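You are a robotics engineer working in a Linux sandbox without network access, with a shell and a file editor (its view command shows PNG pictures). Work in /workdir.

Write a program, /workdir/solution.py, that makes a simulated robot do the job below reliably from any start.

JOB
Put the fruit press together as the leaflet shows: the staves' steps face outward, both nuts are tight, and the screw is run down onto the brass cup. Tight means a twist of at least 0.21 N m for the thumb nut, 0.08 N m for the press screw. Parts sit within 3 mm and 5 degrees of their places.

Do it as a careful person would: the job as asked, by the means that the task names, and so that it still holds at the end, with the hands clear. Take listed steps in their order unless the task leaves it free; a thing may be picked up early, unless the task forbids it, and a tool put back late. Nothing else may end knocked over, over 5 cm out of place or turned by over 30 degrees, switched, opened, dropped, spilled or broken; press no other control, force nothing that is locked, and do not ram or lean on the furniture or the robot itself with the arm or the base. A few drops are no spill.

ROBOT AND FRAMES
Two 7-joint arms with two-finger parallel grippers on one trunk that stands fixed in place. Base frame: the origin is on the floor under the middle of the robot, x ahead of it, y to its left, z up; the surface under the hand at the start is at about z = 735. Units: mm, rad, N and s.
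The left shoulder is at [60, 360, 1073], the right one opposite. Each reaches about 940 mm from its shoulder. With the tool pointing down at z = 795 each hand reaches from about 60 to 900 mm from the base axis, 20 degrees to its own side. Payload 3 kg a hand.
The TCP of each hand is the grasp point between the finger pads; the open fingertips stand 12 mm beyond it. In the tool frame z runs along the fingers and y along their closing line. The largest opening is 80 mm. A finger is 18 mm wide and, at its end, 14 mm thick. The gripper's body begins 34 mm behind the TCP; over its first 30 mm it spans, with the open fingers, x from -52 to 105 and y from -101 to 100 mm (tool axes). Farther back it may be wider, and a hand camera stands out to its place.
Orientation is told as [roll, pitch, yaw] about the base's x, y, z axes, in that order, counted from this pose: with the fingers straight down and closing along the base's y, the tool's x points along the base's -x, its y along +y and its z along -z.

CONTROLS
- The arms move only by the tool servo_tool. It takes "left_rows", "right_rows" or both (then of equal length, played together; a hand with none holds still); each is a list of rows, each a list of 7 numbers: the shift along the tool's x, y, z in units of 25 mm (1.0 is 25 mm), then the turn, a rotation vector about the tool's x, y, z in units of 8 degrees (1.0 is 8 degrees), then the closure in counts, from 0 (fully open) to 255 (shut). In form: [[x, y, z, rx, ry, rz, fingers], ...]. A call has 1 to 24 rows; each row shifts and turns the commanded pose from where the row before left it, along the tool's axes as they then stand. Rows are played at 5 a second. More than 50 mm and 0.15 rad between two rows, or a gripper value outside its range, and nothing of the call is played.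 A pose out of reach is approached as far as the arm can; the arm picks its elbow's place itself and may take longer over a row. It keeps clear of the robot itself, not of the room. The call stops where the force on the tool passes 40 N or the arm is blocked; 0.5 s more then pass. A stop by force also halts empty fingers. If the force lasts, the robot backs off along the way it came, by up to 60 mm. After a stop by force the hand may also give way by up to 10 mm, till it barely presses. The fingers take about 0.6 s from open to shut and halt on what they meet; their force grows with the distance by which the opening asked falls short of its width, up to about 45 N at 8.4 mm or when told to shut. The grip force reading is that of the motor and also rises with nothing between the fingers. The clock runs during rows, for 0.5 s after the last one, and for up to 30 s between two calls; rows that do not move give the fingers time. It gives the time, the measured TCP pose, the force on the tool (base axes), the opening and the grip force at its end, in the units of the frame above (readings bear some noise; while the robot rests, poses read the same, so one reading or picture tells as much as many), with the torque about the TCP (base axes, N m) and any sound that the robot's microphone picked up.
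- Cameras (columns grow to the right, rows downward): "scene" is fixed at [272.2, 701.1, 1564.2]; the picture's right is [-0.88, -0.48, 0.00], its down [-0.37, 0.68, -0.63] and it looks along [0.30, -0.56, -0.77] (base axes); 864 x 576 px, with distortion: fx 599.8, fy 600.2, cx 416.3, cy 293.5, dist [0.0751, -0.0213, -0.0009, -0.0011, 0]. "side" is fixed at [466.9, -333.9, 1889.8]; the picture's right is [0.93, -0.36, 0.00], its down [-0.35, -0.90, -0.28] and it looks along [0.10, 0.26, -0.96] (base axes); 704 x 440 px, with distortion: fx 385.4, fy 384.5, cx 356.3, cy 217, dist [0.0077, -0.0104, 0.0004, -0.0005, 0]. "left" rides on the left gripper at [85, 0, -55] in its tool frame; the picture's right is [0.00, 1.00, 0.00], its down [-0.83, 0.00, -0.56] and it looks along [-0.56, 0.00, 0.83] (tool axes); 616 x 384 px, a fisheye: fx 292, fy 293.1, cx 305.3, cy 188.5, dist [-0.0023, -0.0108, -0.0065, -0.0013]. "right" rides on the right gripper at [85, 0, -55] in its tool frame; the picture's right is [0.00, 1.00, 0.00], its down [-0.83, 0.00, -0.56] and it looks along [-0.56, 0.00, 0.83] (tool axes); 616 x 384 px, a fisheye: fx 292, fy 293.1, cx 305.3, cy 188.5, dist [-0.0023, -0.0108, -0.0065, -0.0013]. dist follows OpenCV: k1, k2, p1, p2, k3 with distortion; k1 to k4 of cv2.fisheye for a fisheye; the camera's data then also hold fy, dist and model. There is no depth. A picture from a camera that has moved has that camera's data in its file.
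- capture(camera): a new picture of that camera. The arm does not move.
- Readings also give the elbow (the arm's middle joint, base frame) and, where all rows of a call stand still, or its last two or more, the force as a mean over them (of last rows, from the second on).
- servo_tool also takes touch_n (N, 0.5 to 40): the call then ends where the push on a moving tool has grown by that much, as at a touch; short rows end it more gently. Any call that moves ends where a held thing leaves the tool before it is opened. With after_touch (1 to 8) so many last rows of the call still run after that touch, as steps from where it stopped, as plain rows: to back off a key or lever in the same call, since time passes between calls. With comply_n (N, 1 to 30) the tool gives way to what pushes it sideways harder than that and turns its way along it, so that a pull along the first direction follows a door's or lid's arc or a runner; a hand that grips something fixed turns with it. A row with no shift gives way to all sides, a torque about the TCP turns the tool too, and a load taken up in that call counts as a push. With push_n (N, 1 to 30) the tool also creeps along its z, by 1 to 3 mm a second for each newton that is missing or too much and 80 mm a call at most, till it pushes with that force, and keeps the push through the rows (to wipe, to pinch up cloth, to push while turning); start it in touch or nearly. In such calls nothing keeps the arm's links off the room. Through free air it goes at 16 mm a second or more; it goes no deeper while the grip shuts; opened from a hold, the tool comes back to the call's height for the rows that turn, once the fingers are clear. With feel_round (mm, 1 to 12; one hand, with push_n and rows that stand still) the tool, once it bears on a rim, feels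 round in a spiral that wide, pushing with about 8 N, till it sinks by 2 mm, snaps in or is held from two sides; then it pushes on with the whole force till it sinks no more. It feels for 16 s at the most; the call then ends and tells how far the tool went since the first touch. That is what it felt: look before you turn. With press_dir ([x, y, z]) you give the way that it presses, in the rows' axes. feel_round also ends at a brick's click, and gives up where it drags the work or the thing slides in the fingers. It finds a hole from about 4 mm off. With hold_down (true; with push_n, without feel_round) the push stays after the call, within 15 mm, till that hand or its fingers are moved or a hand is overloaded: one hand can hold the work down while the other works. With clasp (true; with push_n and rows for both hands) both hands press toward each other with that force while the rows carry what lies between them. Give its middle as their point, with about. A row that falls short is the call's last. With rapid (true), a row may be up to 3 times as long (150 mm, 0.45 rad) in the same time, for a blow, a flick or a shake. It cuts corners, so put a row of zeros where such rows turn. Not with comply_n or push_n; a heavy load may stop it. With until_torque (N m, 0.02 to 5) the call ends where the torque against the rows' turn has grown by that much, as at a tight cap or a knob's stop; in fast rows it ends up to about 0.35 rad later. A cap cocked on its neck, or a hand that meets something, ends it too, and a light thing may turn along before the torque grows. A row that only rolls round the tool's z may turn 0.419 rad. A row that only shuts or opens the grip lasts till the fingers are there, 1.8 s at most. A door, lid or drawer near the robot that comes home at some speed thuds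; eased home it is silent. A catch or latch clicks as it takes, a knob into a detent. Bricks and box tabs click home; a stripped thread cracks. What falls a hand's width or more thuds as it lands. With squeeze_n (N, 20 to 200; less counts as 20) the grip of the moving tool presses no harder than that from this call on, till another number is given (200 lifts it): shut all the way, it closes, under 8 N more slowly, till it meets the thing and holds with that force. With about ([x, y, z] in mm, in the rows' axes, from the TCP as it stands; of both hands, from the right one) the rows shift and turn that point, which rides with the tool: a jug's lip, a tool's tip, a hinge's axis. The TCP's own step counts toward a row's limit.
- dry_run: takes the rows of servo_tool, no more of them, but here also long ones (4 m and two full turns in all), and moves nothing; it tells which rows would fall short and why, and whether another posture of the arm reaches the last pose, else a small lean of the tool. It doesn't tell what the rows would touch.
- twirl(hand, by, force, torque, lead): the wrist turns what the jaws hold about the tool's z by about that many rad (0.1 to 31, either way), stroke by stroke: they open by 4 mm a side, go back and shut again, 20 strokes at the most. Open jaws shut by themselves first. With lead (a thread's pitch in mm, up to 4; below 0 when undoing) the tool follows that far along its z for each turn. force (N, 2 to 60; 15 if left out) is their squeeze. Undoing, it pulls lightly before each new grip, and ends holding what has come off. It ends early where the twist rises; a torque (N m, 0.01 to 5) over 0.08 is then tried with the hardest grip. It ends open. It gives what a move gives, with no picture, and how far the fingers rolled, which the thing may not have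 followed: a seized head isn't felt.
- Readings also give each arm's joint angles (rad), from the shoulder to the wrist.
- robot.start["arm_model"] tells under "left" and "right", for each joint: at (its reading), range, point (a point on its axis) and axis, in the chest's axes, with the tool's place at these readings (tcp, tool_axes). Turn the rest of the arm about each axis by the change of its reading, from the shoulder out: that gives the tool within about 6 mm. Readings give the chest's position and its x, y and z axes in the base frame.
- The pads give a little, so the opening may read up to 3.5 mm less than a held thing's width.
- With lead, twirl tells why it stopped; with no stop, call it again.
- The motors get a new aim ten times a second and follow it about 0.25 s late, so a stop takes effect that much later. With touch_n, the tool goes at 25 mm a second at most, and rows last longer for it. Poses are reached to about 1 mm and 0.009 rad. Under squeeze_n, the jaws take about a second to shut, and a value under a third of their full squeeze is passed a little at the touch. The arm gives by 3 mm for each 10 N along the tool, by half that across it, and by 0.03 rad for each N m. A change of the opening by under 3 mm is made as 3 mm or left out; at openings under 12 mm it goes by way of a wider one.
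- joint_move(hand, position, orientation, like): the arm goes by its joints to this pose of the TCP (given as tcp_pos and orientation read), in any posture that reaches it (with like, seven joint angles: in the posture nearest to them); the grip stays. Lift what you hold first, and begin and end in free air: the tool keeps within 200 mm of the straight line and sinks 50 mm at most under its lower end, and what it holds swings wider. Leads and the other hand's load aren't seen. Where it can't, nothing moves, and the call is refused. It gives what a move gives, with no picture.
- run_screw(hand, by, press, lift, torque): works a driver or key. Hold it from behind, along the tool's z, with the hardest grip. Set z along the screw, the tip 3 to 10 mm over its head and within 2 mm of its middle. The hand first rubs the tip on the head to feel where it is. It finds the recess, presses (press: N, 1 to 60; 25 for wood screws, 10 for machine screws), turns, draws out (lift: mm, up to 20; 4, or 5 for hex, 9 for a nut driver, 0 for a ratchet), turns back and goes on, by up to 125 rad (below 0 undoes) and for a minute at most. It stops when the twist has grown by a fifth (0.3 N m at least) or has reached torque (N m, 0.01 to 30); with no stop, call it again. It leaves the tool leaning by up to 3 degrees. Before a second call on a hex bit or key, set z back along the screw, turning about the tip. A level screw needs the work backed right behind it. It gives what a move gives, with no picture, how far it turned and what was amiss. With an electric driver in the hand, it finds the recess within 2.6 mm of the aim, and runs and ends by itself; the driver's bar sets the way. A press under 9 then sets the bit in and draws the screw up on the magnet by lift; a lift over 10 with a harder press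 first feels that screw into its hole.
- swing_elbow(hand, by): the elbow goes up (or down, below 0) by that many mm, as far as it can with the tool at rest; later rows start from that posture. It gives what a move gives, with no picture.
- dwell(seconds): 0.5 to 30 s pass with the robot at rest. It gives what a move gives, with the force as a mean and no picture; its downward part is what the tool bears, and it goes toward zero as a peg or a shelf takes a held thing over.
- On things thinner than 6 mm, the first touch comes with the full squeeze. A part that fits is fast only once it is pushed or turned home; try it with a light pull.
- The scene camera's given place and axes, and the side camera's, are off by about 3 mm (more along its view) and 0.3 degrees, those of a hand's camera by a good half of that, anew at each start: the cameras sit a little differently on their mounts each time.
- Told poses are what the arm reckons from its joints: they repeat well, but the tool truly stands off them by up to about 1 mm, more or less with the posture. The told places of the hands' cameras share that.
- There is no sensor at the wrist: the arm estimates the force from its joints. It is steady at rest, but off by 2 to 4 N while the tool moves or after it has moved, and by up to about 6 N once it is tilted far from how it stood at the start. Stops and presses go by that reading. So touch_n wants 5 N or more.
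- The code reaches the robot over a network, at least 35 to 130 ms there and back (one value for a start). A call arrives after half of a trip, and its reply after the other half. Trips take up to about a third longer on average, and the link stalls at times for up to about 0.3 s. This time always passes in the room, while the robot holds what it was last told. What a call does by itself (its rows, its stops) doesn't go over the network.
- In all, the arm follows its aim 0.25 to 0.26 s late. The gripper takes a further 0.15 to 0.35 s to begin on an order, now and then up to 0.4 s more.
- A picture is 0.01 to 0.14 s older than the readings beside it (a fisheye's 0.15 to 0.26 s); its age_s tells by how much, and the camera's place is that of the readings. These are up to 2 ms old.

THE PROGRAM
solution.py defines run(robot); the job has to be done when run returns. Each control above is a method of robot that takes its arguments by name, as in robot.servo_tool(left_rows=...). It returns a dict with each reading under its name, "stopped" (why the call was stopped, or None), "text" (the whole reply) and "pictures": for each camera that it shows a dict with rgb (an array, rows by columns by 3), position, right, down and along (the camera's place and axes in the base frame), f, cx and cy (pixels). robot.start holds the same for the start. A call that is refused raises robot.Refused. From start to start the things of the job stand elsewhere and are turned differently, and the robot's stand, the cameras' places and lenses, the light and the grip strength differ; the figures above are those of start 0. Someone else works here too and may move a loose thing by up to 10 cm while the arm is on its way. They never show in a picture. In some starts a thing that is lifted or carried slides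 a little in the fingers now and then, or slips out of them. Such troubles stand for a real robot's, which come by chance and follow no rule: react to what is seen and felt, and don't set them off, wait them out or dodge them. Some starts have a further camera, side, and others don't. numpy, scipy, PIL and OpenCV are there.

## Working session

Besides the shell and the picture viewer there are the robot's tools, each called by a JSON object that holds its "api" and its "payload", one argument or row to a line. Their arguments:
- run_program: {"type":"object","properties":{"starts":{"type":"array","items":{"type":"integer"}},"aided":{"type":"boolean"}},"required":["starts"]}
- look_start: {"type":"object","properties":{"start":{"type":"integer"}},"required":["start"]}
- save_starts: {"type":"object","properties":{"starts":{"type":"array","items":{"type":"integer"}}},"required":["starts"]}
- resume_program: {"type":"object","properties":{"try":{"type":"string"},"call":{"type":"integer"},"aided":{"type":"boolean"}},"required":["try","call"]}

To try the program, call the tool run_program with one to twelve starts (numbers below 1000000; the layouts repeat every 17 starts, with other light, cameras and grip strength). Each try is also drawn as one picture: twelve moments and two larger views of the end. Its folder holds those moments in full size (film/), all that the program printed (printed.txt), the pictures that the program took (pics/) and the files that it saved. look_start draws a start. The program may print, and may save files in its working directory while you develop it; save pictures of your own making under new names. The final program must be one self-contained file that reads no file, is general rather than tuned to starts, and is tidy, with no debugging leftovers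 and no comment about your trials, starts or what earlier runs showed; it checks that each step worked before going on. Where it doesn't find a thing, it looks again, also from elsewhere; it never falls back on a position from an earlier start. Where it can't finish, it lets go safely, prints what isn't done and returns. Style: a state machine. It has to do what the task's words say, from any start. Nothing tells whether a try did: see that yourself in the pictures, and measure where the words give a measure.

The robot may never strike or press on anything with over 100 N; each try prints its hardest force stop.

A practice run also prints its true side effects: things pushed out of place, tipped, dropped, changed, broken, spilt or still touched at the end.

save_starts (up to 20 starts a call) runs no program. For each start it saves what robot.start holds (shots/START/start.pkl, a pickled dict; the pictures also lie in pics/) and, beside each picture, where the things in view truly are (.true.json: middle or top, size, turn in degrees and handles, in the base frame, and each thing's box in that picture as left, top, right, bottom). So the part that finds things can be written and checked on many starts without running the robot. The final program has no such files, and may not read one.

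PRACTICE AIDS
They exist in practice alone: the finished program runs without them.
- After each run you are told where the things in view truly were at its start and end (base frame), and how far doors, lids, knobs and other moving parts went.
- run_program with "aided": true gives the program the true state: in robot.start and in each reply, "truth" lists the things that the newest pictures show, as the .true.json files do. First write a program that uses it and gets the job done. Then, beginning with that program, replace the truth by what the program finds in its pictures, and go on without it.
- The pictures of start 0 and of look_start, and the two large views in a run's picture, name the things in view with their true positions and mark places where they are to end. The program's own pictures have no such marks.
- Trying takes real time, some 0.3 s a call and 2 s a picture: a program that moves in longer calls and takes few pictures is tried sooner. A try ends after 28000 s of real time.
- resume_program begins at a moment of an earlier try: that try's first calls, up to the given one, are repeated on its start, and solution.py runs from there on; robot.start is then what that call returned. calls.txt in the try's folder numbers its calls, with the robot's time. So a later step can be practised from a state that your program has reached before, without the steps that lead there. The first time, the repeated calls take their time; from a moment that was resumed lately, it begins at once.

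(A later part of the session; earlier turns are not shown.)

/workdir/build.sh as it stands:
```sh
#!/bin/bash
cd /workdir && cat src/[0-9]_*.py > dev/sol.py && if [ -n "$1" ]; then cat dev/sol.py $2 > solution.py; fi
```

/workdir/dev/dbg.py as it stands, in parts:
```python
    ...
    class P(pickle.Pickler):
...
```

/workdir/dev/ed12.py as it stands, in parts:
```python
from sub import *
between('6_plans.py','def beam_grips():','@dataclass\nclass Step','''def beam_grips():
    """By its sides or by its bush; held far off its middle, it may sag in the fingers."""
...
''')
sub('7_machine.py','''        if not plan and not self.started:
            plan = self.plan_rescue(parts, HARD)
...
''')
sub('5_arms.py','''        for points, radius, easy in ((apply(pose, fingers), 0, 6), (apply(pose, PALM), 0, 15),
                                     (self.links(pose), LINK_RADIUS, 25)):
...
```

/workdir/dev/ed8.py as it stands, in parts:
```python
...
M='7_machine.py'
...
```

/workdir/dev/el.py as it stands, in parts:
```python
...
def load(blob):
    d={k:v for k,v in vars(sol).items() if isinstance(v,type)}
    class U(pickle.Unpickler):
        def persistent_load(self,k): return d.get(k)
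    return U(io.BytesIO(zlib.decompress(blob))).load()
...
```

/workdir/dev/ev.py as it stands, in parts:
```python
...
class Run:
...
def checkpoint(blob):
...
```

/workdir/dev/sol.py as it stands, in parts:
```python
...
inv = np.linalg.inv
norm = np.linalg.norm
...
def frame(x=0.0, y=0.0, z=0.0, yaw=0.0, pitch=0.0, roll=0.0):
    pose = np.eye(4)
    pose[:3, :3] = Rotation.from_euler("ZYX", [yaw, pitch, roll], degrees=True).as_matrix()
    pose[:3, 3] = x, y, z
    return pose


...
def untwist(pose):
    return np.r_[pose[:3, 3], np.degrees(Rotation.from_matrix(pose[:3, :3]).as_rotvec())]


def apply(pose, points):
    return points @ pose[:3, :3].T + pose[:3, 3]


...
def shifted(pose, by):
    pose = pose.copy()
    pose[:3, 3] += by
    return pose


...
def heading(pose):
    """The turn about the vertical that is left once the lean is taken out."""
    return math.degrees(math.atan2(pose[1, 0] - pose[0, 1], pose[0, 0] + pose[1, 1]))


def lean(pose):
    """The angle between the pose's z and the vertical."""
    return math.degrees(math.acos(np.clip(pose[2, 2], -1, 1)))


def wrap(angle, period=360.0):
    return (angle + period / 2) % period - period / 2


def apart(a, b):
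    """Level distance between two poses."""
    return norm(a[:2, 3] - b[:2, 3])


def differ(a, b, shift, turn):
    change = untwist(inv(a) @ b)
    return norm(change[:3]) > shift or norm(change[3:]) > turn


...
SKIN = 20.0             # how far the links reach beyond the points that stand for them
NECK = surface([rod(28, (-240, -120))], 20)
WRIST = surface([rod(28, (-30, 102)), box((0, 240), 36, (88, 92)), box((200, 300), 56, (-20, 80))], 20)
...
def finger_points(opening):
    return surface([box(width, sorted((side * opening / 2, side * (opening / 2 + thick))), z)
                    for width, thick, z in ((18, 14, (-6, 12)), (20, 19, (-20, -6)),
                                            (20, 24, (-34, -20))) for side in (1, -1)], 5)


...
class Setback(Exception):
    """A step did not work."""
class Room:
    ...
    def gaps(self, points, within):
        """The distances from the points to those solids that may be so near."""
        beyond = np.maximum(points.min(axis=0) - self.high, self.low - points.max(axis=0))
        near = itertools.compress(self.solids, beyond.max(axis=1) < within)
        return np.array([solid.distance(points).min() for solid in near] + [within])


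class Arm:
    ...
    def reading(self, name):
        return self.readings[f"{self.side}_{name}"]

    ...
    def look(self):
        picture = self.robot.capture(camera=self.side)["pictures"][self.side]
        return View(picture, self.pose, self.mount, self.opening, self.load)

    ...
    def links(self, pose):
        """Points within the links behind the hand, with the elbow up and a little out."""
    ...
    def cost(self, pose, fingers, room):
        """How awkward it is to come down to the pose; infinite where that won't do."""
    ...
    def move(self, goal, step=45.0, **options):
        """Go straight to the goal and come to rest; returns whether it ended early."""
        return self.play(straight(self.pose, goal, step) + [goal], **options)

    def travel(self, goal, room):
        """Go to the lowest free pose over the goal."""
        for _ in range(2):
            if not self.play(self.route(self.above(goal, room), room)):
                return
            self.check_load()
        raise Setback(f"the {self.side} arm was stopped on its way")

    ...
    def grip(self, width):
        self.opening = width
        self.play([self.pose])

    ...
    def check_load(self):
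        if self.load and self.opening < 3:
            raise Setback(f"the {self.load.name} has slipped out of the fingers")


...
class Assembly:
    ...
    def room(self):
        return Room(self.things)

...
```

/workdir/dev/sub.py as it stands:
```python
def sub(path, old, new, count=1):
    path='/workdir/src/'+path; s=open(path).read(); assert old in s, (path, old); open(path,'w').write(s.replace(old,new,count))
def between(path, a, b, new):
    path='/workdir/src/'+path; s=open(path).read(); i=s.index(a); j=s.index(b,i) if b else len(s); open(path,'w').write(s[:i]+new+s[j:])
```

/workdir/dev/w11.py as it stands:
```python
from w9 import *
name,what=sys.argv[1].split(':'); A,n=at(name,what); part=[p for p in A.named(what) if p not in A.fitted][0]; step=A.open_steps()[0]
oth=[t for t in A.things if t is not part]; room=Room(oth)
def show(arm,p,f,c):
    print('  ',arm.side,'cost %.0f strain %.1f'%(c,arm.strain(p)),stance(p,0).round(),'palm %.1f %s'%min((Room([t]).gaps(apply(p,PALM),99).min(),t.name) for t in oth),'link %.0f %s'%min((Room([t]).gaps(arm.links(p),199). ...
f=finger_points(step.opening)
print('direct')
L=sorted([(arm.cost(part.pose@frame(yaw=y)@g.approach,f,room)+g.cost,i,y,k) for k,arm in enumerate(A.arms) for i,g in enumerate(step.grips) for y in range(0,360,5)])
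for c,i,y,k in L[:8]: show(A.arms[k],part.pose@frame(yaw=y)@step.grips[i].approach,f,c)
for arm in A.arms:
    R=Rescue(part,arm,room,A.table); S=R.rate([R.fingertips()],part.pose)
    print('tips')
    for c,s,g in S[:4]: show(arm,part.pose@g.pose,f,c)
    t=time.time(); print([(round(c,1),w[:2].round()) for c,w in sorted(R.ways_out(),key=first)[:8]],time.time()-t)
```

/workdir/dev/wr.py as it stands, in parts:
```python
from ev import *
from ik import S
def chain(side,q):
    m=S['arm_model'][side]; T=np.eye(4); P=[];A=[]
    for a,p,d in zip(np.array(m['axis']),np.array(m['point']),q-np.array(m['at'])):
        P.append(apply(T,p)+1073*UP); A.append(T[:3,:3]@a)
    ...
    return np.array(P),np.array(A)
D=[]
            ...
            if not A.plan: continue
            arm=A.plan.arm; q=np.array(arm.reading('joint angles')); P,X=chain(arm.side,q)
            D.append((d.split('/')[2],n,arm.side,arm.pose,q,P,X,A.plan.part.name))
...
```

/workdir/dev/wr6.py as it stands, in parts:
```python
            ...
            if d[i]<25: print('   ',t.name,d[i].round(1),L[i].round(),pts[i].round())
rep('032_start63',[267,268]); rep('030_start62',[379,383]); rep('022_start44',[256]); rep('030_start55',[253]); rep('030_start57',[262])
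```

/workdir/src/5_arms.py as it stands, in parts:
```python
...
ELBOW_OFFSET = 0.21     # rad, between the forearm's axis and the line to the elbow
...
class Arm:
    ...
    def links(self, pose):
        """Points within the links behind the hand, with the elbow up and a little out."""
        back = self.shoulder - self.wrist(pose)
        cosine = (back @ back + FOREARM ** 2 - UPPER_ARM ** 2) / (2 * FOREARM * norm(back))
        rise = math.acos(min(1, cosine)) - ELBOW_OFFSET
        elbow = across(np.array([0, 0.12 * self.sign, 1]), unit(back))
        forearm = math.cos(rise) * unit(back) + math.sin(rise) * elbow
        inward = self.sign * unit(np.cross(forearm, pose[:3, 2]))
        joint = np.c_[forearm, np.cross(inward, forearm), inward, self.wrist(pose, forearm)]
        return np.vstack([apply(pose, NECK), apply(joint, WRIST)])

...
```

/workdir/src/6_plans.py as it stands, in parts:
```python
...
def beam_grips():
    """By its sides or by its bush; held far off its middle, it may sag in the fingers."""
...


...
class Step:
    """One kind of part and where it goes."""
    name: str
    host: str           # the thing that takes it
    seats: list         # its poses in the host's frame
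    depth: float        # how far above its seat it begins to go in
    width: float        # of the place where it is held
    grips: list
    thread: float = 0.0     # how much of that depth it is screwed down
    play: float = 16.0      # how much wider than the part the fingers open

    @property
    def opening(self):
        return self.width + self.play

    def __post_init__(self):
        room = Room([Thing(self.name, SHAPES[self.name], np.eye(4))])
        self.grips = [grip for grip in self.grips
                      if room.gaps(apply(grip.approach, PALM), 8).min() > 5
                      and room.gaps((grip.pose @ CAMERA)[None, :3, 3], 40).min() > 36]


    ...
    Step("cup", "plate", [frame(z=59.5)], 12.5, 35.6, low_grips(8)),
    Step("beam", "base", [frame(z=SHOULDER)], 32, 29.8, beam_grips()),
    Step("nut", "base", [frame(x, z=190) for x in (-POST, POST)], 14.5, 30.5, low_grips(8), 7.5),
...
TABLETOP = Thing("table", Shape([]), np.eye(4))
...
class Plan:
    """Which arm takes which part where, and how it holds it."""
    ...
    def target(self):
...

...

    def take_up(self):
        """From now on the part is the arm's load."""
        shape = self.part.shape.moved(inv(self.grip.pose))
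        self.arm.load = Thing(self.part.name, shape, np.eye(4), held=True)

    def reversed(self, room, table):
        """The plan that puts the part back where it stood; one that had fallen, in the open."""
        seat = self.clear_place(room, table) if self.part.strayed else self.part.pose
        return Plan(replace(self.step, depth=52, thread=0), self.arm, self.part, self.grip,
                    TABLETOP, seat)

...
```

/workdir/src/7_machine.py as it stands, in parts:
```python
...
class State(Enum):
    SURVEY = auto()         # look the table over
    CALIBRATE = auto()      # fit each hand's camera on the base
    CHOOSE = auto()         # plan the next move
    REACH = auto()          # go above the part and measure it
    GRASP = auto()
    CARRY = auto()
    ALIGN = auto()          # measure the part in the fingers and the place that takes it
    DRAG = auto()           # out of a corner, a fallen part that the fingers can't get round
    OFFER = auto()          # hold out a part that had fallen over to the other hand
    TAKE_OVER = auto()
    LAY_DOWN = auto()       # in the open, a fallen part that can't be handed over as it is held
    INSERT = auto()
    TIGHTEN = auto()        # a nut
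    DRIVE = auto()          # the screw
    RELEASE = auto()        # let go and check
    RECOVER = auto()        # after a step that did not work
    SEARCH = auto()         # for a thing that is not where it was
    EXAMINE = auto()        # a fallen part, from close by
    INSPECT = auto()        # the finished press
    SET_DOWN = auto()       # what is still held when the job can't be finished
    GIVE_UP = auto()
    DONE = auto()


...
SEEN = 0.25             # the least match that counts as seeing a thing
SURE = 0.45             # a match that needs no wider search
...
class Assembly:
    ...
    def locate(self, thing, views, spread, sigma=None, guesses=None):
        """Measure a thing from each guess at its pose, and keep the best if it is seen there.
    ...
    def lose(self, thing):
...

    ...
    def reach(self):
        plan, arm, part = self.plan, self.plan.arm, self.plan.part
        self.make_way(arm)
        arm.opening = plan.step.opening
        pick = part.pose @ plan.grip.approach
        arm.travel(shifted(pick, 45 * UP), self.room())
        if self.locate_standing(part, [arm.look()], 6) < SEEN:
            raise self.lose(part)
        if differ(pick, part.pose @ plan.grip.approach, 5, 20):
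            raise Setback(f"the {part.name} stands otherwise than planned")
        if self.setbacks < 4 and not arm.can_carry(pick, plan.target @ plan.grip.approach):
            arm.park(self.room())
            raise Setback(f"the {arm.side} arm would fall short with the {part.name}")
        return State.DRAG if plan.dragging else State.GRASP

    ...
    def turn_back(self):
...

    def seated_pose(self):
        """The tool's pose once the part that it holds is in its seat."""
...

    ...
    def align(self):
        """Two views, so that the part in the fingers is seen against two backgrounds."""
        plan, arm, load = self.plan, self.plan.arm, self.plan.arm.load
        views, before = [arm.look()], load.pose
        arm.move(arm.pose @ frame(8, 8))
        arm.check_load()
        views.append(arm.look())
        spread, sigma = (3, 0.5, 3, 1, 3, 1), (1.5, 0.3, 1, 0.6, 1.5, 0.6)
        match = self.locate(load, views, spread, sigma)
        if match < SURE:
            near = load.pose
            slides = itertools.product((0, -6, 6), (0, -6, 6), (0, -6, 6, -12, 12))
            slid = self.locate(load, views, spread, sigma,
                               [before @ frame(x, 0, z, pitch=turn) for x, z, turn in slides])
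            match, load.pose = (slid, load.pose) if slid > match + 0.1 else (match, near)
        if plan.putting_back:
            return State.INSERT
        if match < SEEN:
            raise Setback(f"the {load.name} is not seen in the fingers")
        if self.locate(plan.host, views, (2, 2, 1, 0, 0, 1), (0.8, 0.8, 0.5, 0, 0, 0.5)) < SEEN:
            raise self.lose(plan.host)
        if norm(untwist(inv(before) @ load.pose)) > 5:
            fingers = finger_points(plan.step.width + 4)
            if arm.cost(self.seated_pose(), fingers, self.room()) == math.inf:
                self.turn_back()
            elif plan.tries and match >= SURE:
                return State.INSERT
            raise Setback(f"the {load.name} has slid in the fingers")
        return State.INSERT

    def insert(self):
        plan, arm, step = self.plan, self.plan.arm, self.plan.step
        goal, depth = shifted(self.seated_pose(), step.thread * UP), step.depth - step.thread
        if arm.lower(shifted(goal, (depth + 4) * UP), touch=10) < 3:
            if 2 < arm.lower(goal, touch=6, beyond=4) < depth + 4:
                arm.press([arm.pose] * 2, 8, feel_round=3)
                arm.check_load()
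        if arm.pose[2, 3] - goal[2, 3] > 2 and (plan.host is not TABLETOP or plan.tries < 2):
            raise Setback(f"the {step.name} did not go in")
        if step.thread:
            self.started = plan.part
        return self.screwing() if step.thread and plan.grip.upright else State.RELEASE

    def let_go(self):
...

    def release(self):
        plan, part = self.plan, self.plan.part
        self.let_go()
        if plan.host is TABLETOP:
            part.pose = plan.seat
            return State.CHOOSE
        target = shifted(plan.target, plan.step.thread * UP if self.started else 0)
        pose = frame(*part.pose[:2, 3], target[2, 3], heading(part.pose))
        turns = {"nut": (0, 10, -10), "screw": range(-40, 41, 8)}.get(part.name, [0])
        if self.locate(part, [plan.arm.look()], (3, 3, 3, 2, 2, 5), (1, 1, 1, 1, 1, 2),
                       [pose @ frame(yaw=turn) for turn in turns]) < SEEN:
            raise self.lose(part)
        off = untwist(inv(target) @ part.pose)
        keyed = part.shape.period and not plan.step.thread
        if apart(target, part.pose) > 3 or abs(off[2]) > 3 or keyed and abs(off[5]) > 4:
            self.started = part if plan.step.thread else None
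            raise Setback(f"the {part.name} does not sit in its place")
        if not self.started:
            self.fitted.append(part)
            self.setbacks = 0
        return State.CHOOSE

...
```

```bash
cd /workdir/dev && cat > wr8.py <<'E'
from ev import *
from ik import S
exec(open('wr.py').read().split('D=[]')[0].split('from ik import S')[1])
def rep(name,ns):
    R=Run(name)
    for n,st,blob in R.D['checks']:
        if n not in ns: continue
        ns=[x for x in ns if x!=n]
        A=checkpoint(blob); arm=A.plan.arm; q=np.array(arm.reading('joint angles')); P,X=chain(arm.side,q); sg=arm.sign
        fa=X[4]*np.sign(X[4]@(P[3]-P[5])); inw=-sg*X[5]; J=np.c_[fa,np.cross(inw,fa),inw,P[5]]
        L=arm.links(arm.pose)[len(NECK):]; M=np.linalg.lstsq(np.c_[WRIST,np.ones(len(WRIST))],L,rcond=None)[0].T
        print(name,'true fa',fa,'inw',inw,P[5].round(),'gap %.1f'%(A.room().gaps(apply(J,WRIST),99).min()-SKIN),'elbow',P[3].round(),arm.reading('elbow'))
        print('          model fa',M[:,0],'inw',M[:,2],M[:,3].round(),'gap %.1f'%(A.room().gaps(L,99).min()-SKIN))
rep('032_start63',[267]); rep('030_start62',[379]); rep('022_start44',[256]);rep('030_start61',[288]); rep('030_start55',[253]); rep('030_start57',[262])
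E
python3 wr8.py
```

```text
032_start63 true fa [-0.79 -0.02  0.61] inw [0.07 0.99 0.12] [ 730. -297.  973.] gap -0.4 elbow [ 376. -318. 1143.] [376.0, -318.2, 1142.8]
          model fa [-0.97 -0.09  0.24] inw [-0.07  0.99  0.09] [ 730. -309.  973.] gap 4.5
030_start62 true fa [-0.55 -0.49  0.67] inw [-0.83  0.3  -0.46] [ 613.  -90. 1021.] gap -2.7 elbow [ 340. -286. 1224.] [340.1, -285.9, 1224.0]
          model fa [-0.77 -0.47  0.43] inw [-0.63  0.46 -0.63] [ 593.  -80. 1006.] gap 1.8
022_start44 true fa [-0.76  0.46  0.46] inw [-0.5  -0.86  0.04] [709.  94. 936.] gap 6.9 elbow [ 368.  254. 1047.] [367.8, 254.1, 1047.1]
          model fa [-0.92  0.38  0.1 ] inw [-0.38 -0.92  0.08] [703.  82. 936.] gap -3.4
030_start61 true fa [-0.77  0.43  0.47] inw [-0.47 -0.88  0.06] [707.  90. 934.] gap 3.4 elbow [ 366.  248. 1049.] [366.0, 248.0, 1048.0]
          model fa [-0.92  0.38  0.11] inw [-0.38 -0.92  0.08] [703.  83. 934.] gap -2.7
030_start55 true fa [-0.8  -0.4   0.45] inw [-0.48  0.87 -0.09] [ 723. -120.  957.] gap 7.6 elbow [ 371. -262. 1061.] [371.1, -261.9, 1061.2]
          model fa [-0.94 -0.34  0.08] inw [-0.35  0.93 -0.08] [ 717. -109.  956.] gap 17.0
030_start57 true fa [-0.83 -0.24  0.5 ] inw [-0.25  0.97  0.05] [ 737. -183.  938.] gap 14.7 elbow [ 376. -280. 1059.] [376.9, -280.7, 1058.9]
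          model fa [-0.96 -0.24  0.11] inw [-0.24  0.97  0.05] [ 737. -182.  939.] gap 16.3
```

```bash
cd /workdir/dev && python3 - <<'E'
from sub import *
sub('5_arms.py',') - ELBOW_OFFSET',') + ELBOW_OFFSET')
E
cd .. && ./build.sh && cd dev && python3 wr8.py; python3 w11.py 030_start61:cup | head -6; python3 w9.py 022_start44:cup 030_start63:beam
```

```text
032_start63 true fa [-0.79 -0.02  0.61] inw [0.07 0.99 0.12] [ 730. -297.  973.] gap -0.4 elbow [ 376. -318. 1143.] [376.0, -318.2, 1142.8]
          model fa [-0.78 -0.12  0.61] inw [-0.08  0.99  0.09] [ 730. -310.  972.] gap 5.5
030_start62 true fa [-0.55 -0.49  0.67] inw [-0.83  0.3  -0.46] [ 613.  -90. 1021.] gap -2.7 elbow [ 340. -286. 1224.] [340.1, -285.9, 1224.0]
          model fa [-0.53 -0.38  0.76] inw [-0.85  0.29 -0.45] [ 614.  -91. 1022.] gap -1.3
022_start44 true fa [-0.76  0.46  0.46] inw [-0.5  -0.86  0.04] [709.  94. 936.] gap 6.9 elbow [ 368.  254. 1047.] [367.8, 254.1, 1047.1]
          model fa [-0.78  0.38  0.5 ] inw [-0.4  -0.92  0.07] [704.  84. 936.] gap -2.7
030_start61 true fa [-0.77  0.43  0.47] inw [-0.47 -0.88  0.06] [707.  90. 934.] gap 3.4 elbow [ 366.  248. 1049.] [366.0, 248.0, 1048.0]
          model fa [-0.78  0.38  0.5 ] inw [-0.39 -0.92  0.08] [704.  84. 934.] gap -3.1
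030_start55 true fa [-0.8  -0.4   0.45] inw [-0.48  0.87 -0.09] [ 723. -120.  957.] gap 7.6 elbow [ 371. -262. 1061.] [371.1, -261.9, 1061.2]
          model fa [-0.81 -0.35  0.48] inw [-0.44  0.9  -0.09] [ 721. -116.  957.] gap 13.1
030_start57 true fa [-0.83 -0.24  0.5 ] inw [-0.25  0.97  0.05] [ 737. -183.  938.] gap 14.7 elbow [ 376. -280. 1059.] [376.9, -280.7, 1058.9]
          model fa [-0.83 -0.26  0.5 ] inw [-0.27  0.96  0.05] [ 738. -185.  938.] gap 15.3
direct
   left cost 175 strain 6.4 [824.  19. 757. 149.   5.  15.] palm 0.6 base link 3 base
   left cost 233 strain 7.1 [820.  21. 757. 130.   0.  15.] palm -1.7 base link 3 base
   left cost 265 strain 6.6 [820.  21. 757. 135.  -0.  15.] palm -0.9 base link 1 base
   left cost 275 strain 7.2 [824.  18. 757. 135.  -0.  15.] palm 2.5 base link -0 base
   left cost 284 strain 6.0 [824.  19. 757. 154.   5.  15.] palm 0.4 base link 0 base
022_start44 249 [821.  20.] base [648.  69.] leaflet [884. 127.] 0
  direct left   cost 166.1 strain 6.4 grip 20.6 [824.  19. 757. 149.   5.  15.] palm 0.1 base fing 30.0 leaflet link 3 base 
  rescue None
  2 s
030_start63 261 [ 838. -214.] base [ 652. -169.] leaflet [ 907. -110.] 3
  direct right   cost 11.6 strain 3.4 grip 36.8 [ 843. -267.  757.  -86.    8.   30.] palm 3.8 leaflet fing 32.9 leaflet link 46 base 
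  rescue right drag  cost 4.6 strain 1.2 grip 1.6 [ 847. -282.  767.   60.    0.  -25.] palm 7.4 base fing 52.1 leaflet link 24 base [ -21. -118.]
  11 s
```

```bash
cd /workdir && sed -n 56,220p src/3_vision.py; cat dev/t_beam.py; cat dev/resume.py
```

```text
class Sighting:
    """The edges of a thing that one view should show, and the contrast across each."""
    STEP = 0.25

    def __init__(self, view, thing, others, slack):
        self.view, self.thing = view, thing
        to_camera = view.to_camera(thing)
        eye = inv(to_camera)[:3, 3]
        edges = np.vstack([thing.shape.marks] + [
            solid.edges(eye) for solid in thing.shape.solids if solid.sharp])
        edges = move_edges(to_camera, edges)
        edges = edges[view.shows(view.project(edges[:, :3]))]
        for other in [] if thing is view.fingers else {thing, *view.carried, *others}:
            pose = view.to_camera(other)
            for solid in other.shape.solids:
                grow = -0.15 if other is thing else 1.0
                edges = edges[~solid.moved(pose).hides(edges[:, :3], np.zeros(3), grow)]
        pixels = view.project(edges[:, :3])
        along = view.project(edges[:, :3] + edges[:, 3:6]) - pixels
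        per_mm = norm(along, axis=1)
        scale = view.focal[0] / norm(edges[:, :3], axis=1)
        keep = per_mm > 0.3 * scale
        self.points = apply(inv(to_camera), edges[keep, :3])
        self.pixels, along = pixels[keep], along[keep] / per_mm[keep, None]
        self.normals = along[:, ::-1] * [1, -1]
        if not keep.any():
            return
        self.middle = int((slack * scale.max() + 4) / self.STEP)
        offsets = np.arange(-self.middle - 3, self.middle + 4) * self.STEP
        across = self.pixels[:, None] + self.normals[:, None] * offsets[:, None]
        profile = sum(view.sample(across + k * along[:, None]) for k in (-1, 0, 1)) / 3
        slope = profile[:, 6:] - profile[:, :-6]
        sign = edges[keep, 6:]
        self.contrast = np.where(sign, np.maximum(sign * slope[..., 0], 0),
                                 norm(slope, axis=2) / math.sqrt(3))

    def offsets(self):
        """How far each edge has moved across itself since the sighting was made, in pixels."""
        pixels = self.view.project(apply(self.view.to_camera(self.thing), self.points))
        return ((pixels - self.pixels) * self.normals).sum(axis=1)

    def slopes(self, body, axes):
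        """Change of the offsets with each of the body's six moves that is named."""
        pose, before = body.pose, self.offsets()
        columns = []
        for step in np.eye(6)[axes] * 0.05:
            body.pose = pose @ twist(step)
            columns.append((self.offsets() - before) / 0.05)
        body.pose = pose
        return np.array(columns).T

    def peaks(self):
        c = self.contrast
        is_peak = (c[:, 1:-1] >= c[:, 2:]) & (c[:, 1:-1] > c[:, :-2])
        return np.pad(is_peak * np.clip((c[:, 1:-1] - 3) / 12, 0, 1), ((0, 0), (1, 1)))

    def rating(self, blur):
        """For each edge and offset, how near a clear edge of the picture is."""
        span = np.arange(-int(2 * blur / self.STEP), int(2 * blur / self.STEP) + 1)
        peaks = np.pad(self.peaks(), ((0, 0), (len(span) // 2,) * 2))
        width = self.contrast.shape[1]
        return np.max([peaks[:, i:i + width] * math.exp(-(k * self.STEP / blur) ** 2)
                       for i, k in enumerate(span)], axis=0)

    def matches(self, reach):
        """Offset and strength of the picture's best edge near each of the model's."""
        grid = (np.arange(self.contrast.shape[1]) - self.middle) * self.STEP
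        near = np.exp(-((grid - self.offsets()[:, None]) / reach) ** 2)
        peaks = self.peaks()
        best = np.argmax(peaks * near * self.contrast ** 0.3, axis=1)
        best = np.clip(best, 1, len(grid) - 2)
        rows = np.arange(len(best))
        a, b, c = (self.contrast[rows, best + k] for k in (-1, 0, 1))
        fine = np.clip(0.5 * (a - c) / np.minimum(a - 2 * b + c, -1e-6), -1, 1)
        return grid[best] + fine * self.STEP, peaks[rows, best] * (near[rows, best] > 0.1)


def sight(pairs, others, slack):
    sightings = [Sighting(view, thing, others, slack) for view, thing in pairs]
    return [s for s in sightings if len(s.points) >= 6]


def search(sightings, body, spread):
    """Move the body, within the spread of its six moves, to where the edges match best."""
    spread = np.asarray(spread, float)
    axes = spread > 0
    slopes = [s.slopes(body, axes) for s in sightings]
    random = np.random.default_rng(0)
    best = np.zeros((1, axes.sum()))
    for share, blur, count in ((1, 2.5, 2500), (0.25, 1.6, 1200), (0.08, 1.0, 600)):
        tries = best[random.integers(len(best), size=count)]
        tries = np.vstack([best, tries + random.uniform(-share, share, tries.shape)])
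        score = -0.02 * sum(len(s.points) for s in sightings) * (tries ** 2).mean(axis=1)
        for s, slope in zip(sightings, slopes):
            rating = s.rating(blur)
            index = np.rint((tries * spread[axes]) @ slope.T / s.STEP).astype(int) + s.middle
            index = np.clip(index, 0, rating.shape[1] - 1)
            score += rating[np.arange(len(rating)), index].sum(axis=1)
        best = tries[np.argsort(-score)[:12]]
    move = np.zeros(6)
    move[axes] = best[0] * spread[axes]
    body.pose = body.pose @ twist(move)


def adjust(sightings, priors):
    """Robust least squares on the edges. Priors: {body: (pose, its six uncertainties)}.

    Returns the share of the edges that the pictures show where they should be.
    """
    axes = {body: np.asarray(sigma) > 0 for body, (_, sigma) in priors.items()}
    ends = np.cumsum([a.sum() for a in axes.values()])
    columns = {body: slice(end - axes[body].sum(), end) for body, end in zip(axes, ends)}
    stiffness = np.concatenate([np.asarray(sigma, float)[axes[body]] ** -2
                                for body, (_, sigma) in priors.items()])
    blocks = []
    for s in sightings:
        blocks.append(np.zeros((len(s.points), ends[-1])))
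        for body in {s.thing, s.view, s.view.mount} & set(priors):
            blocks[-1][:, columns[body]] = s.slopes(body, axes[body])
    jacobian = np.vstack(blocks)
    for reach in (2.5, 1.8, 1.3, 1.0, 1.0):
        found, strength = np.hstack([s.matches(reach) for s in sightings])
        error = np.concatenate([s.offsets() for s in sightings]) - found
        drift = np.concatenate([untwist(inv(pose) @ body.pose)[axes[body]]
                                for body, (pose, _) in priors.items()])
        step = np.zeros(ends[-1])
        for _ in range(4):
            weight = strength / (1 + ((error + jacobian @ step) / (0.4 * reach)) ** 2) / 0.7 ** 2
            step = -np.linalg.solve((jacobian.T * weight) @ jacobian + np.diag(stiffness),
                                    jacobian.T @ (weight * error) + stiffness * drift)
        for body in priors:
            move = np.zeros(6)
            move[axes[body]] = step[columns[body]]
            body.pose = body.pose @ twist(move)
    return float(np.mean(strength * np.exp(-(error + jacobian @ step) ** 2)))


def measure(thing, views, spread, others=(), sigma=None):
    """Fit the thing's pose to the views; returns how well it matches, 0 to 1."""
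    spread = np.asarray(spread, float)
    pairs = [(view, thing) for view in views]
    prior = thing.pose, spread if sigma is None else sigma
    size = max(norm(s.pose[:3, 3]) + norm(s.half) for s in thing.shape.solids)
    sightings = sight(pairs, others, norm(spread[:3]) + math.radians(spread[3:].max()) * size)
    if sightings:
        search(sightings, thing, spread)
        sightings = sight(pairs, others, 2)
    return adjust(sightings, {thing: prior}) if sightings else 0.0


def calibrate(mount, views, base=None):
    """Fit the camera's mount to the finger pads in its views, and to the base if given."""
    pairs = [(view, view.fingers) for view in views]
    priors = {mount: (CAMERA, (2, 2, 2.5, 0.15, 0.15, 0.15))}
    if base is None:
        search(sight(pairs, [], 8), mount, (6, 6, 7, 0, 0, 0))
    else:
        measure(base, views, (4, 4, 4, 0, 0, 3))
        pairs += [(view, base) for view in views]
        priors[base] = base.pose, (9, 9, 9, 0, 0, 9)
        priors.update({view: (view.pose, (0.3, 0.3, 0.3, 0.06, 0.06, 0.06)) for view in views})
    return [adjust(sight(pairs, [], 2), priors) for _ in range(2)][-1]



_open = Assembly.open_steps
Assembly.open_steps = lambda self: [s for s in _open(self) if s.name in ('cup', 'beam')]
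Assembly.inspect = lambda self: State.DONE
import sys,pickle,base64,subprocess
run,n=sys.argv[1],int(sys.argv[2])
C=[c for c in pickle.load(open(f'/workdir/runs/{run}/events.pkl','rb'))['checks'] if c[0]<=n and (len(sys.argv)<4 or c[1]==sys.argv[3])][-1]
subprocess.run('./build.sh 1 dev/dbg.py',shell=True,cwd='/workdir')
open('/workdir/solution.py','a').write(f"\n_RESUME=({C[0]},{C[1]!r},{base64.b64encode(C[2])!r})\n")
if len(sys.argv)>4: open('/workdir/solution.py','a').write(open(sys.argv[4]).read())
print('resume',run,'call',C[0],C[1],len(C[2]))
```

```bash
cd /workdir && sed -n 33,140p runs/032_start63/log.txt | sed 's/hardest press of base, trunk or arm so far: 41 N//' | cut -c1-210 | grep -v "^[A-Z]* after" | head -90
```

```text
===== beam right grip [-26.0 0.0 18.4 0.0 0.0 -10.0] () seat [0 0 172 0 0 180]
  #285 t586 r 11  [817.7 -292.4 798.3 92.6 -0.0 -10.2] F[-1.1 0.8 0.6] Tz -0.15 w 46.0  
    @286 beam m0.71 [-0.8 0.0 0.0 -0.0 0.0 0.0] -> [816.3 -266.6 735.0 92.6]
  #288 t589 r 11 touch_n=8 [817.4 -292.3 753.9 92.6 -0.0 -10.2] F[-1.1 -1.4 0.4] Tz 0.01 w 46.0  
    @289 beam m0.60 [0.5 0.4 0.0 0.0 0.0 -0.1] -> [815.9 -266.1 735.0 92.6]
  #290 t591 r 1  [817.3 -292.3 753.9 92.6 -0.0 -10.2] F[-1.1 -1.8 0.3] Tz 0.0 w 29.9  
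  #291 t592 r 4  [817.4 -292.8 777.2 92.6 0.1 -10.0] F[-1.4 -0.1 -4.1] Tz -0.09 w 29.9  
  #292 t598 r 24  [636.9 -171.3 980.7 -4.6 0.1 -10.1] F[0.1 -2.2 -2.4] Tz -0.12 w 29.9  
  #293 t599 r 3  [625.2 -163.8 981.3 -11.1 0.1 -10.2] F[-0.9 -0.8 -3.9] Tz 0.0 w 29.9  
  #295 t600 r 2  [619.0 -154.7 980.2 -11.1 0.1 -10.2] F[0.1 -1.6 -3.5] Tz 0.06 w 29.9  
    @296 beam(held) m0.68 [-0.4 -0.1 1.0 -0.0 0.1 0.0] -> [-0.4 -0.1 1.0 -0.0 0.1 0.0]
    @296 base m0.84 [-2.0 1.2 -0.1 0.0 0.0 -0.0] -> [653.3 -170.9 734.8 168.8]
  #297 t602 r 8 touch_n=10 [627.5 -165.2 962.1 -11.1 0.1 -10.2] F[-0.5 -0.4 0.2] Tz -0.03 w 29.9  
  #298 t604 r 16 touch_n=6 [627.1 -165.5 959.1 -11.4 -0.4 -10.0] F[0.9 -1.2 -0.3] Tz 0.06 w 29.9  |stopped in row 5 (right hand): TOUCH
  #299 t605 r 15 touch_n=6 [627.2 -165.7 959.1 -11.5 0.1 -10.1] F[0.4 -1.4 -0.7] Tz -0.03 w 29.9  |stopped in row 4 (right hand): TOUCH
  #300 t610 r 2 push_n=8 feel_round=3 [625.8 -167.5 946.5 -11.5 0.3 -12.7] F[-1.2 -0.5 0.1] Tz 0.09 w 29.9  the right tool went since the first touch: [-1.6, -1.8, -12.4]||stopped in row 2 (right hand): it sank
  !!! the beam did not go in
  #301 t612 r 4  [626.8 -167.3 971.3 -11.5 0.4 -12.7] F[-0.4 -1.1 0.9] Tz 0.02 w 0.0  |stopped in row 4 (right hand): the held thing left the tool
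  !!! the beam has slipped out of the fingers
  #302 t613 r 1  [627.0 -167.2 971.5 -11.5 0.4 -12.7] F[-0.3 -1.2 0.9] Tz 0.01 w 45.8  
  #303 t614 r 5  [626.6 -167.4 1015.9 -11.5 0.4 -12.7] F[-1.1 -0.2 -0.5] Tz -0.08 w 45.8  
  #305 t617 r 8  [558.9 -202.9 1014.9 17.6 0.0 9.9] F[1.1 1.1 0.1] Tz 0.08 w 79.9  
  #307 t620 r 11  [586.9 -230.0 1014.9 77.5 0.2 10.0] F[-0.2 0.5 0.4] Tz -0.09 w 79.9  
  #309 t624 r 19  [567.3 -162.9 1014.8 -42.5 -0.1 9.8] F[-0.7 -1.7 1.7] Tz 0.04 w 79.9  
    @310 beam m0.66 [-2.7 0.9 -46.4 -4.1 -0.6 -178.4] -> [653.5 -171.4 906.8 170.1]
===== beam right grip [0.0 0.0 17.0 0.0 0.0 0.0] () seat [0 0 172 0 0 180]
  #311 t627 r 7  [653.7 -171.4 968.6 -9.9 0.3 -0.0] F[-0.6 0.6 0.9] Tz 0.0 w 45.8  
    @312 beam m0.76 [0.3 0.2 0.0 0.0 0.0 -0.1] -> [653.8 -171.2 906.8 -10.0]
  #313 t630 r 11 touch_n=8 [654.0 -171.8 923.9 -9.9 -0.2 0.1] F[-1.1 -0.1 2.4] Tz 0.0 w 45.8  
    @314 beam m0.57 [-0.5 -0.2 0.0 0.0 0.0 0.0] -> [653.2 -171.3 906.8 -9.9]
  #315 t632 r 1  [654.0 -171.8 924.1 -9.9 -0.2 0.1] F[-0.8 -0.4 2.4] Tz -0.03 w 30.0  
  #316 t633 r 4  [653.4 -172.0 947.9 -9.9 -0.2 0.1] F[0.4 1.1 -4.4] Tz -0.03 w 30.0  
  #317 t636 r 9  [653.9 -170.5 980.0 -10.9 0.0 -0.2] F[-0.9 -0.2 -3.3] Tz -0.06 w 30.0  
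  #319 t636 r 2  [646.9 -161.0 979.3 -11.0 -0.0 -0.2] F[0.3 -0.7 -2.0] Tz 0.07 w 30.0  
    @320 beam(held) m0.52 [0.9 -0.0 0.2 -0.0 -0.1 0.0] -> [0.9 -0.0 0.2 -0.0 -0.1 0.0]
    @320 base m0.85 [-0.1 0.2 -0.1 0.0 0.0 -0.0] -> [653.4 -171.1 734.7 168.8]
  #321 t639 r 8 touch_n=10 [654.3 -171.5 960.4 -11.4 0.1 0.3] F[0.0 -0.6 -3.9] Tz -0.03 w 30.0  
  #322 t640 r 16 touch_n=6 [654.4 -171.5 957.2 -11.4 0.1 0.2] F[-0.8 -1.5 -3.1] Tz -0.07 w 30.0  |stopped in row 5 (right hand): TOUCH
  #323 t642 r 15 touch_n=6 [654.9 -171.1 957.1 -11.0 -0.2 0.2] F[-0.2 -0.9 -3.1] Tz 0.01 w 30.0  |stopped in row 3 (right hand): TOUCH
  #324 t646 r 2 push_n=8 feel_round=3 [652.5 -172.4 947.6 -10.9 0.1 -0.9] F[-0.9 -0.5 -0.1] Tz 0.16 w 30.0  the right tool went since the first touch: [-2.6, -1.3, -9.3]||stopped in row 2 (right hand): it sank 
  !!! the beam did not go in
  #325 t648 r 4  [653.1 -172.1 970.4 -10.9 0.1 -0.9] F[-1.1 -1.2 -2.7] Tz -0.12 w 26.2  
  #326 t651 r 5  [653.8 -171.7 980.6 -11.4 -0.2 0.2] F[-1.0 -0.4 -4.2] Tz 0.07 w 26.2  
  #328 t652 r 2  [647.5 -161.9 980.4 -11.3 -0.2 0.2] F[-1.5 -1.5 -3.2] Tz 0.04 w 26.2  
    @329 beam(held) m0.18 [0.0 0.0 0.0 0.0 0.0 -0.0] -> [0.9 -0.0 0.2 -0.0 -0.1 0.0]
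    @329 beam(held) m0.28 [0.7 0.0 9.0 0.4 -4.7 0.5] -> [1.6 0.0 9.3 0.3 -4.8 0.5]
    @329 base m0.85 [0.0 -0.0 0.0 0.0 0.0 -0.0] -> [653.4 -171.1 734.7 168.8]
  !!! the beam has slid in the fingers
  #330 t658 r 4  [647.3 -162.2 1005.1 -11.4 -0.2 0.2] F[0.3 0.1 -4.1] Tz -0.09 w 26.2  
  #331 t659 r 3  [656.0 -170.7 988.3 -10.5 0.6 4.8] F[0.0 0.3 -2.5] Tz 0.05 w 26.2  
  #333 t660 r 2  [649.9 -162.6 988.9 -10.5 0.6 4.8] F[-0.9 0.2 -3.3] Tz 0.08 w 26.2  
    @334 beam(held) m0.25 [1.3 -0.0 -1.1 0.1 1.4 0.6] -> [2.9 -0.0 8.3 0.4 -3.5 1.1]
    @334 beam(held) m0.62 [-0.6 -0.0 8.6 0.1 -0.2 -1.3] -> [1.8 -0.1 16.8 0.6 -3.7 -0.2]
    @334 base m0.86 [0.2 0.0 -0.2 0.0 0.0 -0.0] -> [653.2 -171.1 734.5 168.8]
  #335 t666 r 7 touch_n=10 [656.6 -171.2 976.6 -11.5 0.4 3.8] F[-0.7 0.1 -3.4] Tz 0.03 w 26.2  
  #336 t667 r 16 touch_n=6 [655.9 -172.1 973.6 -11.5 0.9 3.7] F[-0.2 0.5 -2.3] Tz 0.09 w 26.2  |stopped in row 4 (right hand): TOUCH
  #337 t669 r 15 touch_n=6 [656.2 -171.8 973.6 -11.5 0.4 3.8] F[-1.0 0.8 -2.2] Tz 0.06 w 26.2  |stopped in row 4 (right hand): TOUCH
  #338 t672 r 2 push_n=8 feel_round=3 [657.3 -171.1 963.8 -10.9 0.4 4.1] F[-0.5 -1.8 -2.4] Tz 0.08 w 26.2  the right tool went since the first touch: [1.2, 0.7, -9.8]||stopped in row 2 (right hand): it sank and
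  !!! the beam did not go in
  #339 t673 r 4  [657.3 -170.9 987.9 -10.8 0.5 4.0] F[-0.9 0.1 -1.7] Tz -0.05 w 0.0  |stopped in row 4 (right hand): the held thing left the tool
  !!! the beam has slipped out of the fingers
  #340 t674 r 1  [657.4 -171.1 987.7 -10.9 0.5 4.0] F[-0.4 -0.3 -1.4] Tz -0.12 w 45.5  
  #341 t676 r 5  [657.6 -171.0 1032.7 -10.9 0.5 4.0] F[-1.4 0.1 -0.1] Tz 0.0 w 45.5  
  #343 t678 r 7  [558.6 -200.5 1015.2 17.8 0.1 9.9] F[-0.4 1.9 0.7] Tz 0.1 w 80.0  
  #345 t681 r 11  [588.7 -227.3 1015.1 77.6 -0.0 9.9] F[-1.0 -0.1 0.4] Tz -0.02 w 80.0  
  #347 t685 r 19  [567.1 -161.2 1014.4 -42.3 -0.2 10.0] F[-1.4 -0.9 0.4] Tz -0.02 w 80.0  
    @348 beam m0.65 [-1.4 -0.6 -47.8 0.5 0.2 -179.5] -> [652.5 -170.7 906.5 170.0]
===== beam right grip [1.0 0.0 18.4 0.0 0.0 10.0] () seat [0 0 172 0 0 180]
  #349 t688 r 7  [654.0 -171.3 970.0 -10.1 0.2 10.0] F[-1.0 -0.1 0.3] Tz 0.18 w 46.0  
    @350 beam m0.72 [-0.2 -0.2 0.0 0.0 0.0 -0.1] -> [652.3 -170.9 906.5 -10.1]
  #351 t691 r 12 touch_n=8 [653.7 -171.3 924.9 -10.2 -0.3 10.2] F[-0.6 0.1 0.1] Tz 0.12 w 46.0  
    @352 beam m0.44 [-0.1 -0.0 0.0 0.0 0.0 0.1] -> [652.3 -171.0 906.5 -10.0]
  #353 t693 r 1  [653.7 -171.2 925.0 -10.2 -0.3 10.1] F[-0.7 0.0 0.0] Tz 0.09 w 30.0  
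  #354 t694 r 4  [653.4 -171.8 949.0 -10.2 -0.3 10.1] F[-0.4 0.1 -4.0] Tz 0.02 w 30.0  
  #355 t697 r 9  [654.6 -171.3 980.8 -11.0 -0.0 9.8] F[0.3 -1.2 -3.2] Tz 0.0 w 30.0  
  #357 t698 r 2  [647.5 -161.1 982.0 -11.0 -0.0 9.8] F[0.4 -0.7 -3.8] Tz 0.0 w 30.0  
```

```bash
cd /workdir/dev && python3 - <<'E'
from sub import *
sub('6_plans.py','''    play: float = 16.0      # how much wider than the part the fingers open
''','''    play: float = 16.0      # how much wider than the part the fingers open
    aside: float = 0.0      # how far it has to be moved aside to show the place that takes it
    settles: float = 2.0    # from how far above its seat it slides home by itself
''')
sub('6_plans.py','32, 29.8, beam_grips()),','32, 29.8, beam_grips(), aside=45, settles=25),')
sub('6_plans.py','''        return Plan(replace(self.step, depth=52, thread=0), self.arm, self.part, self.grip,
                    TABLETOP, seat)''','''        step = Step(self.step.name, TABLETOP.name, [], 52, self.step.width, [], play=self.step.play)
        return Plan(step, self.arm, self.part, self.grip, TABLETOP, seat)''')
sub('6_plans.py','''    def take_up(self):''','''    def fulfilled(self, above=0.0):
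        """Whether the part sits in its seat, or so far above it."""
        pose, period = self.part.pose, self.part.shape.period
        turn = wrap(heading(pose) - heading(self.target), period) if period else 0
        return (apart(pose, self.target) < 3 and abs(pose[2, 3] - self.target[2, 3] - above) < 3
                and lean(pose) < 5 and (abs(turn) < 4 or self.step.thread > 0))

    def take_up(self):''')
sub('7_machine.py','''    RELEASE = auto()        # let go and check
''','''    RELEASE = auto()
    CHECK = auto()          # that the part sits in its place
''')
sub('7_machine.py','''        if differ(pick, part.pose @ plan.grip.approach, 5, 20):''','''        if plan.host is not TABLETOP and not plan.step.thread and plan.fulfilled():
            return State.CHECK
        if differ(pick, part.pose @ plan.grip.approach, 5, 20):''')
sub('7_machine.py','''        arm.move(arm.pose @ frame(8, 8))
        arm.check_load()
''','''        arm.travel(shifted(arm.pose @ frame(8, 8), plan.step.aside * plan.target[:3, 1]), self.room())
''')
between('7_machine.py','        if plan.putting_back:\n            return State.INSERT','    def insert(','''        moved = norm(untwist(inv(before) @ load.pose)) > 5
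        fingers = finger_points(plan.step.width + 4)
        blocked = moved and arm.cost(self.seated_pose(), fingers, self.room()) == math.inf
        if plan.putting_back:
            load.pose = before if blocked else load.pose
            return State.INSERT
        if match < SEEN:
            raise Setback(f"the {load.name} is not seen in the fingers")
        if self.locate(plan.host, views, (2, 2, 1, 0, 0, 2), (0.8, 0.8, 0.5, 0, 0, 0.5)) < SEEN:
            raise self.lose(plan.host)
        if blocked:
            self.turn_back()
        if blocked or moved and not (plan.tries and match >= SURE):
            raise Setback(f"the {load.name} has slid in the fingers")
        return State.INSERT

''')
sub('7_machine.py','''        if arm.pose[2, 3] - goal[2, 3] > 2 and (plan.host is not TABLETOP or plan.tries < 2):''','''        short = arm.pose[2, 3] - goal[2, 3] > step.settles
        if short and (plan.host is not TABLETOP or plan.tries < 2):''')
between('7_machine.py','    def release(self):','        if not self.started:\n            self.fitted','''    def release(self):
        self.let_go()
        if self.plan.host is not TABLETOP:
            return State.CHECK
        self.plan.part.pose = self.plan.seat
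        return State.CHOOSE

    def check(self):
        plan, part = self.plan, self.plan.part
        above = plan.step.thread if self.started else 0
        pose = frame(*part.pose[:2, 3], plan.target[2, 3] + above, heading(part.pose))
        turns = {"nut": (0, 10, -10), "screw": range(-40, 41, 8)}.get(part.name, [0])
        if self.locate(part, [plan.arm.look()], (3, 3, 3, 2, 2, 5), (1, 1, 1, 1, 1, 2),
                       [pose @ frame(yaw=turn) for turn in turns]) < SEEN:
            raise self.lose(part)
        if not plan.fulfilled(above):
            self.started = part if plan.step.thread else None
            raise Setback(f"the {part.name} does not sit in its place")
''')
E
cd .. && ./build.sh && grep -n "def align" -A34 src/7_machine.py; cat > dev/lean.py <<'E'
from ev import *
import collections
M=collections.defaultdict(list)
for d in sorted(glob.glob('/workdir/runs/030_*')+glob.glob('/workdir/runs/022_*')):
    R=Run(d.split('/')[-1]); rel={n for n,st,b in R.D['checks'] if st=='CHOOSE'}
    for e in R.events:
        if len(e['n'])==1 and e['n'][0] in rel and not e['held']: M[e['name']].append(lean(e['after']))
for k,v in M.items(): print(k,len(v),np.percentile(v,[50,90,100]))
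E
cd dev; python3 lean.py
```

```text
277:    def align(self):
278-        """Two views, so that the part in the fingers is seen against two backgrounds."""
279-        plan, arm, load = self.plan, self.plan.arm, self.plan.arm.load
280-        views, before = [arm.look()], load.pose
281-        arm.travel(shifted(arm.pose @ frame(8, 8), plan.step.aside * plan.target[:3, 1]), self.room())
282-        views.append(arm.look())
283-        spread, sigma = (3, 0.5, 3, 1, 3, 1), (1.5, 0.3, 1, 0.6, 1.5, 0.6)
284-        match = self.locate(load, views, spread, sigma)
285-        if match < SURE:
286-            near = load.pose
287-            slides = itertools.product((0, -6, 6), (0, -6, 6), (0, -6, 6, -12, 12))
288-            slid = self.locate(load, views, spread, sigma,
289-                               [before @ frame(x, 0, z, pitch=turn) for x, z, turn in slides])
290-            match, load.pose = (slid, load.pose) if slid > match + 0.1 else (match, near)
291-        moved = norm(untwist(inv(before) @ load.pose)) > 5
292-        fingers = finger_points(plan.step.width + 4)
293-        blocked = moved and arm.cost(self.seated_pose(), fingers, self.room()) == math.inf
294-        if plan.putting_back:
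295-            load.pose = before if blocked else load.pose
296-            return State.INSERT
297-        if match < SEEN:
298-            raise Setback(f"the {load.name} is not seen in the fingers")
299-        if self.locate(plan.host, views, (2, 2, 1, 0, 0, 2), (0.8, 0.8, 0.5, 0, 0, 0.5)) < SEEN:
300-            raise self.lose(plan.host)
301-        if blocked:
302-            self.turn_back()
303-        if blocked or moved and not (plan.tries and match >= SURE):
304-            raise Setback(f"the {load.name} has slid in the fingers")
305-        return State.INSERT
306-
307-    def insert(self):
308-        plan, arm, step = self.plan, self.plan.arm, self.plan.step
309-        goal, depth = shifted(self.seated_pose(), step.thread * UP), step.depth - step.thread
310-        if arm.lower(shifted(goal, (depth + 4) * UP), touch=10) < 3:
311-            if 2 < arm.lower(goal, touch=6, beyond=4) < depth + 4:
stave 235 [0.28 0.51 1.13]
wide hoop 23 [0.32 0.44 0.62]
narrow hoop 23 [0.28 0.73 0.88]
plate 23 [0.44 0.6  0.68]
cup 22 [0.3  0.62 1.1 ]
beam 21 [0.2  0.32 0.45]
nut 54 [0.23 0.44 0.59]
screw 21 [0.51 0.82 4.09]
```

```bash
cd /workdir && python3 dev/resume.py 030_start63 261 CHOOSE dev/t_beam.py
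```

```text
resume 030_start63 call 261 CHOOSE 4830
```

{"api": "resume_program", "payload": {
  "try": "030_start63",
  "call": 261
}}

```text
start 63: the program ran to its end; ended at 651 s after 49 calls; force stops 0; side effects: none; picture: runs/033_start63/film.png
truly, at the start (base frame, mm): press base middle [654.0, -160.0, 837.0], turned 169.0 degrees; stave middle [572.0, 128.0, 793.0], turned -93.0 degrees; stave middle [570.0, 76.0, 793.0], turned -93.0 degrees; stave middle [614.0, 126.0, 793.0], turned -93.0 degrees; stave middle [612.0, 74.0, 793.0], turned -93.0 degrees; stave middle [656.0, 124.0, 793.0], turned -93.0 degrees; stave middle [654.0, 72.0, 793.0], turned -93.0 degrees; stave middle [698.0, 122.0, 793.0], turned -93.0 degrees; stave middle [696.0, 70.0, 793.0], turned -93.0 degrees; stave middle [740.0, 120.0, 793.0], turned -93.0 degrees; stave middle [738.0, 68.0, 793.0], turned -93.0 degrees; wide hoop middle [555.0, 309.0, 743.0], turned 65.0 degrees; narrow hoop middle [889.0, 226.0, 743.0], turned 125.0 degrees; pressing plate middle [552.0, -494.0, 771.0], turned 74.0 degrees; thrust cup middle [470.0, -131.0, 743.0], turned -108.0 degrees; press beam middle [838.0, -214.0, 748.0], turned -84.0 degrees
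truly, at the end (base frame, mm): press base middle [654.0, -160.0, 837.0], turned 169.0 degrees; stave middle [611.0, -208.0, 830.0], turned -47.0 degrees; stave middle [676.0, -220.0, 830.0], turned 26.0 degrees; stave middle [642.0, -224.0, 830.0], turned -11.0 degrees; stave middle [701.0, -197.0, 830.0], turned 61.0 degrees; stave middle [708.0, -163.0, 830.0], turned 97.0 degrees; stave middle [693.0, -132.0, 830.0], turned 133.0 degrees; stave middle [663.0, -115.0, 830.0], turned 169.0 degrees; stave middle [597.0, -177.0, 830.0], turned -83.0 degrees; stave middle [629.0, -119.0, 830.0], turned -156.0 degrees; stave middle [604.0, -142.0, 830.0], turned -119.0 degrees; wide hoop middle [652.0, -169.0, 806.0], turned -101.0 degrees; narrow hoop middle [653.0, -171.0, 870.0], turned 79.0 degrees; pressing plate middle [651.0, -169.0, 834.0], turned 173.0 degrees; thrust cup middle [651.0, -169.0, 866.0], turned 0.0 degrees; press beam middle [652.0, -169.0, 920.0], turned 169.0 degrees
DRAG: the beam had to be dragged out of a corner
Found the beam again
REACH: the right arm was stopped on its way
DRAG: the beam had to be dragged out of a corner
Found the beam again
time 650.4 cpu 73
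```

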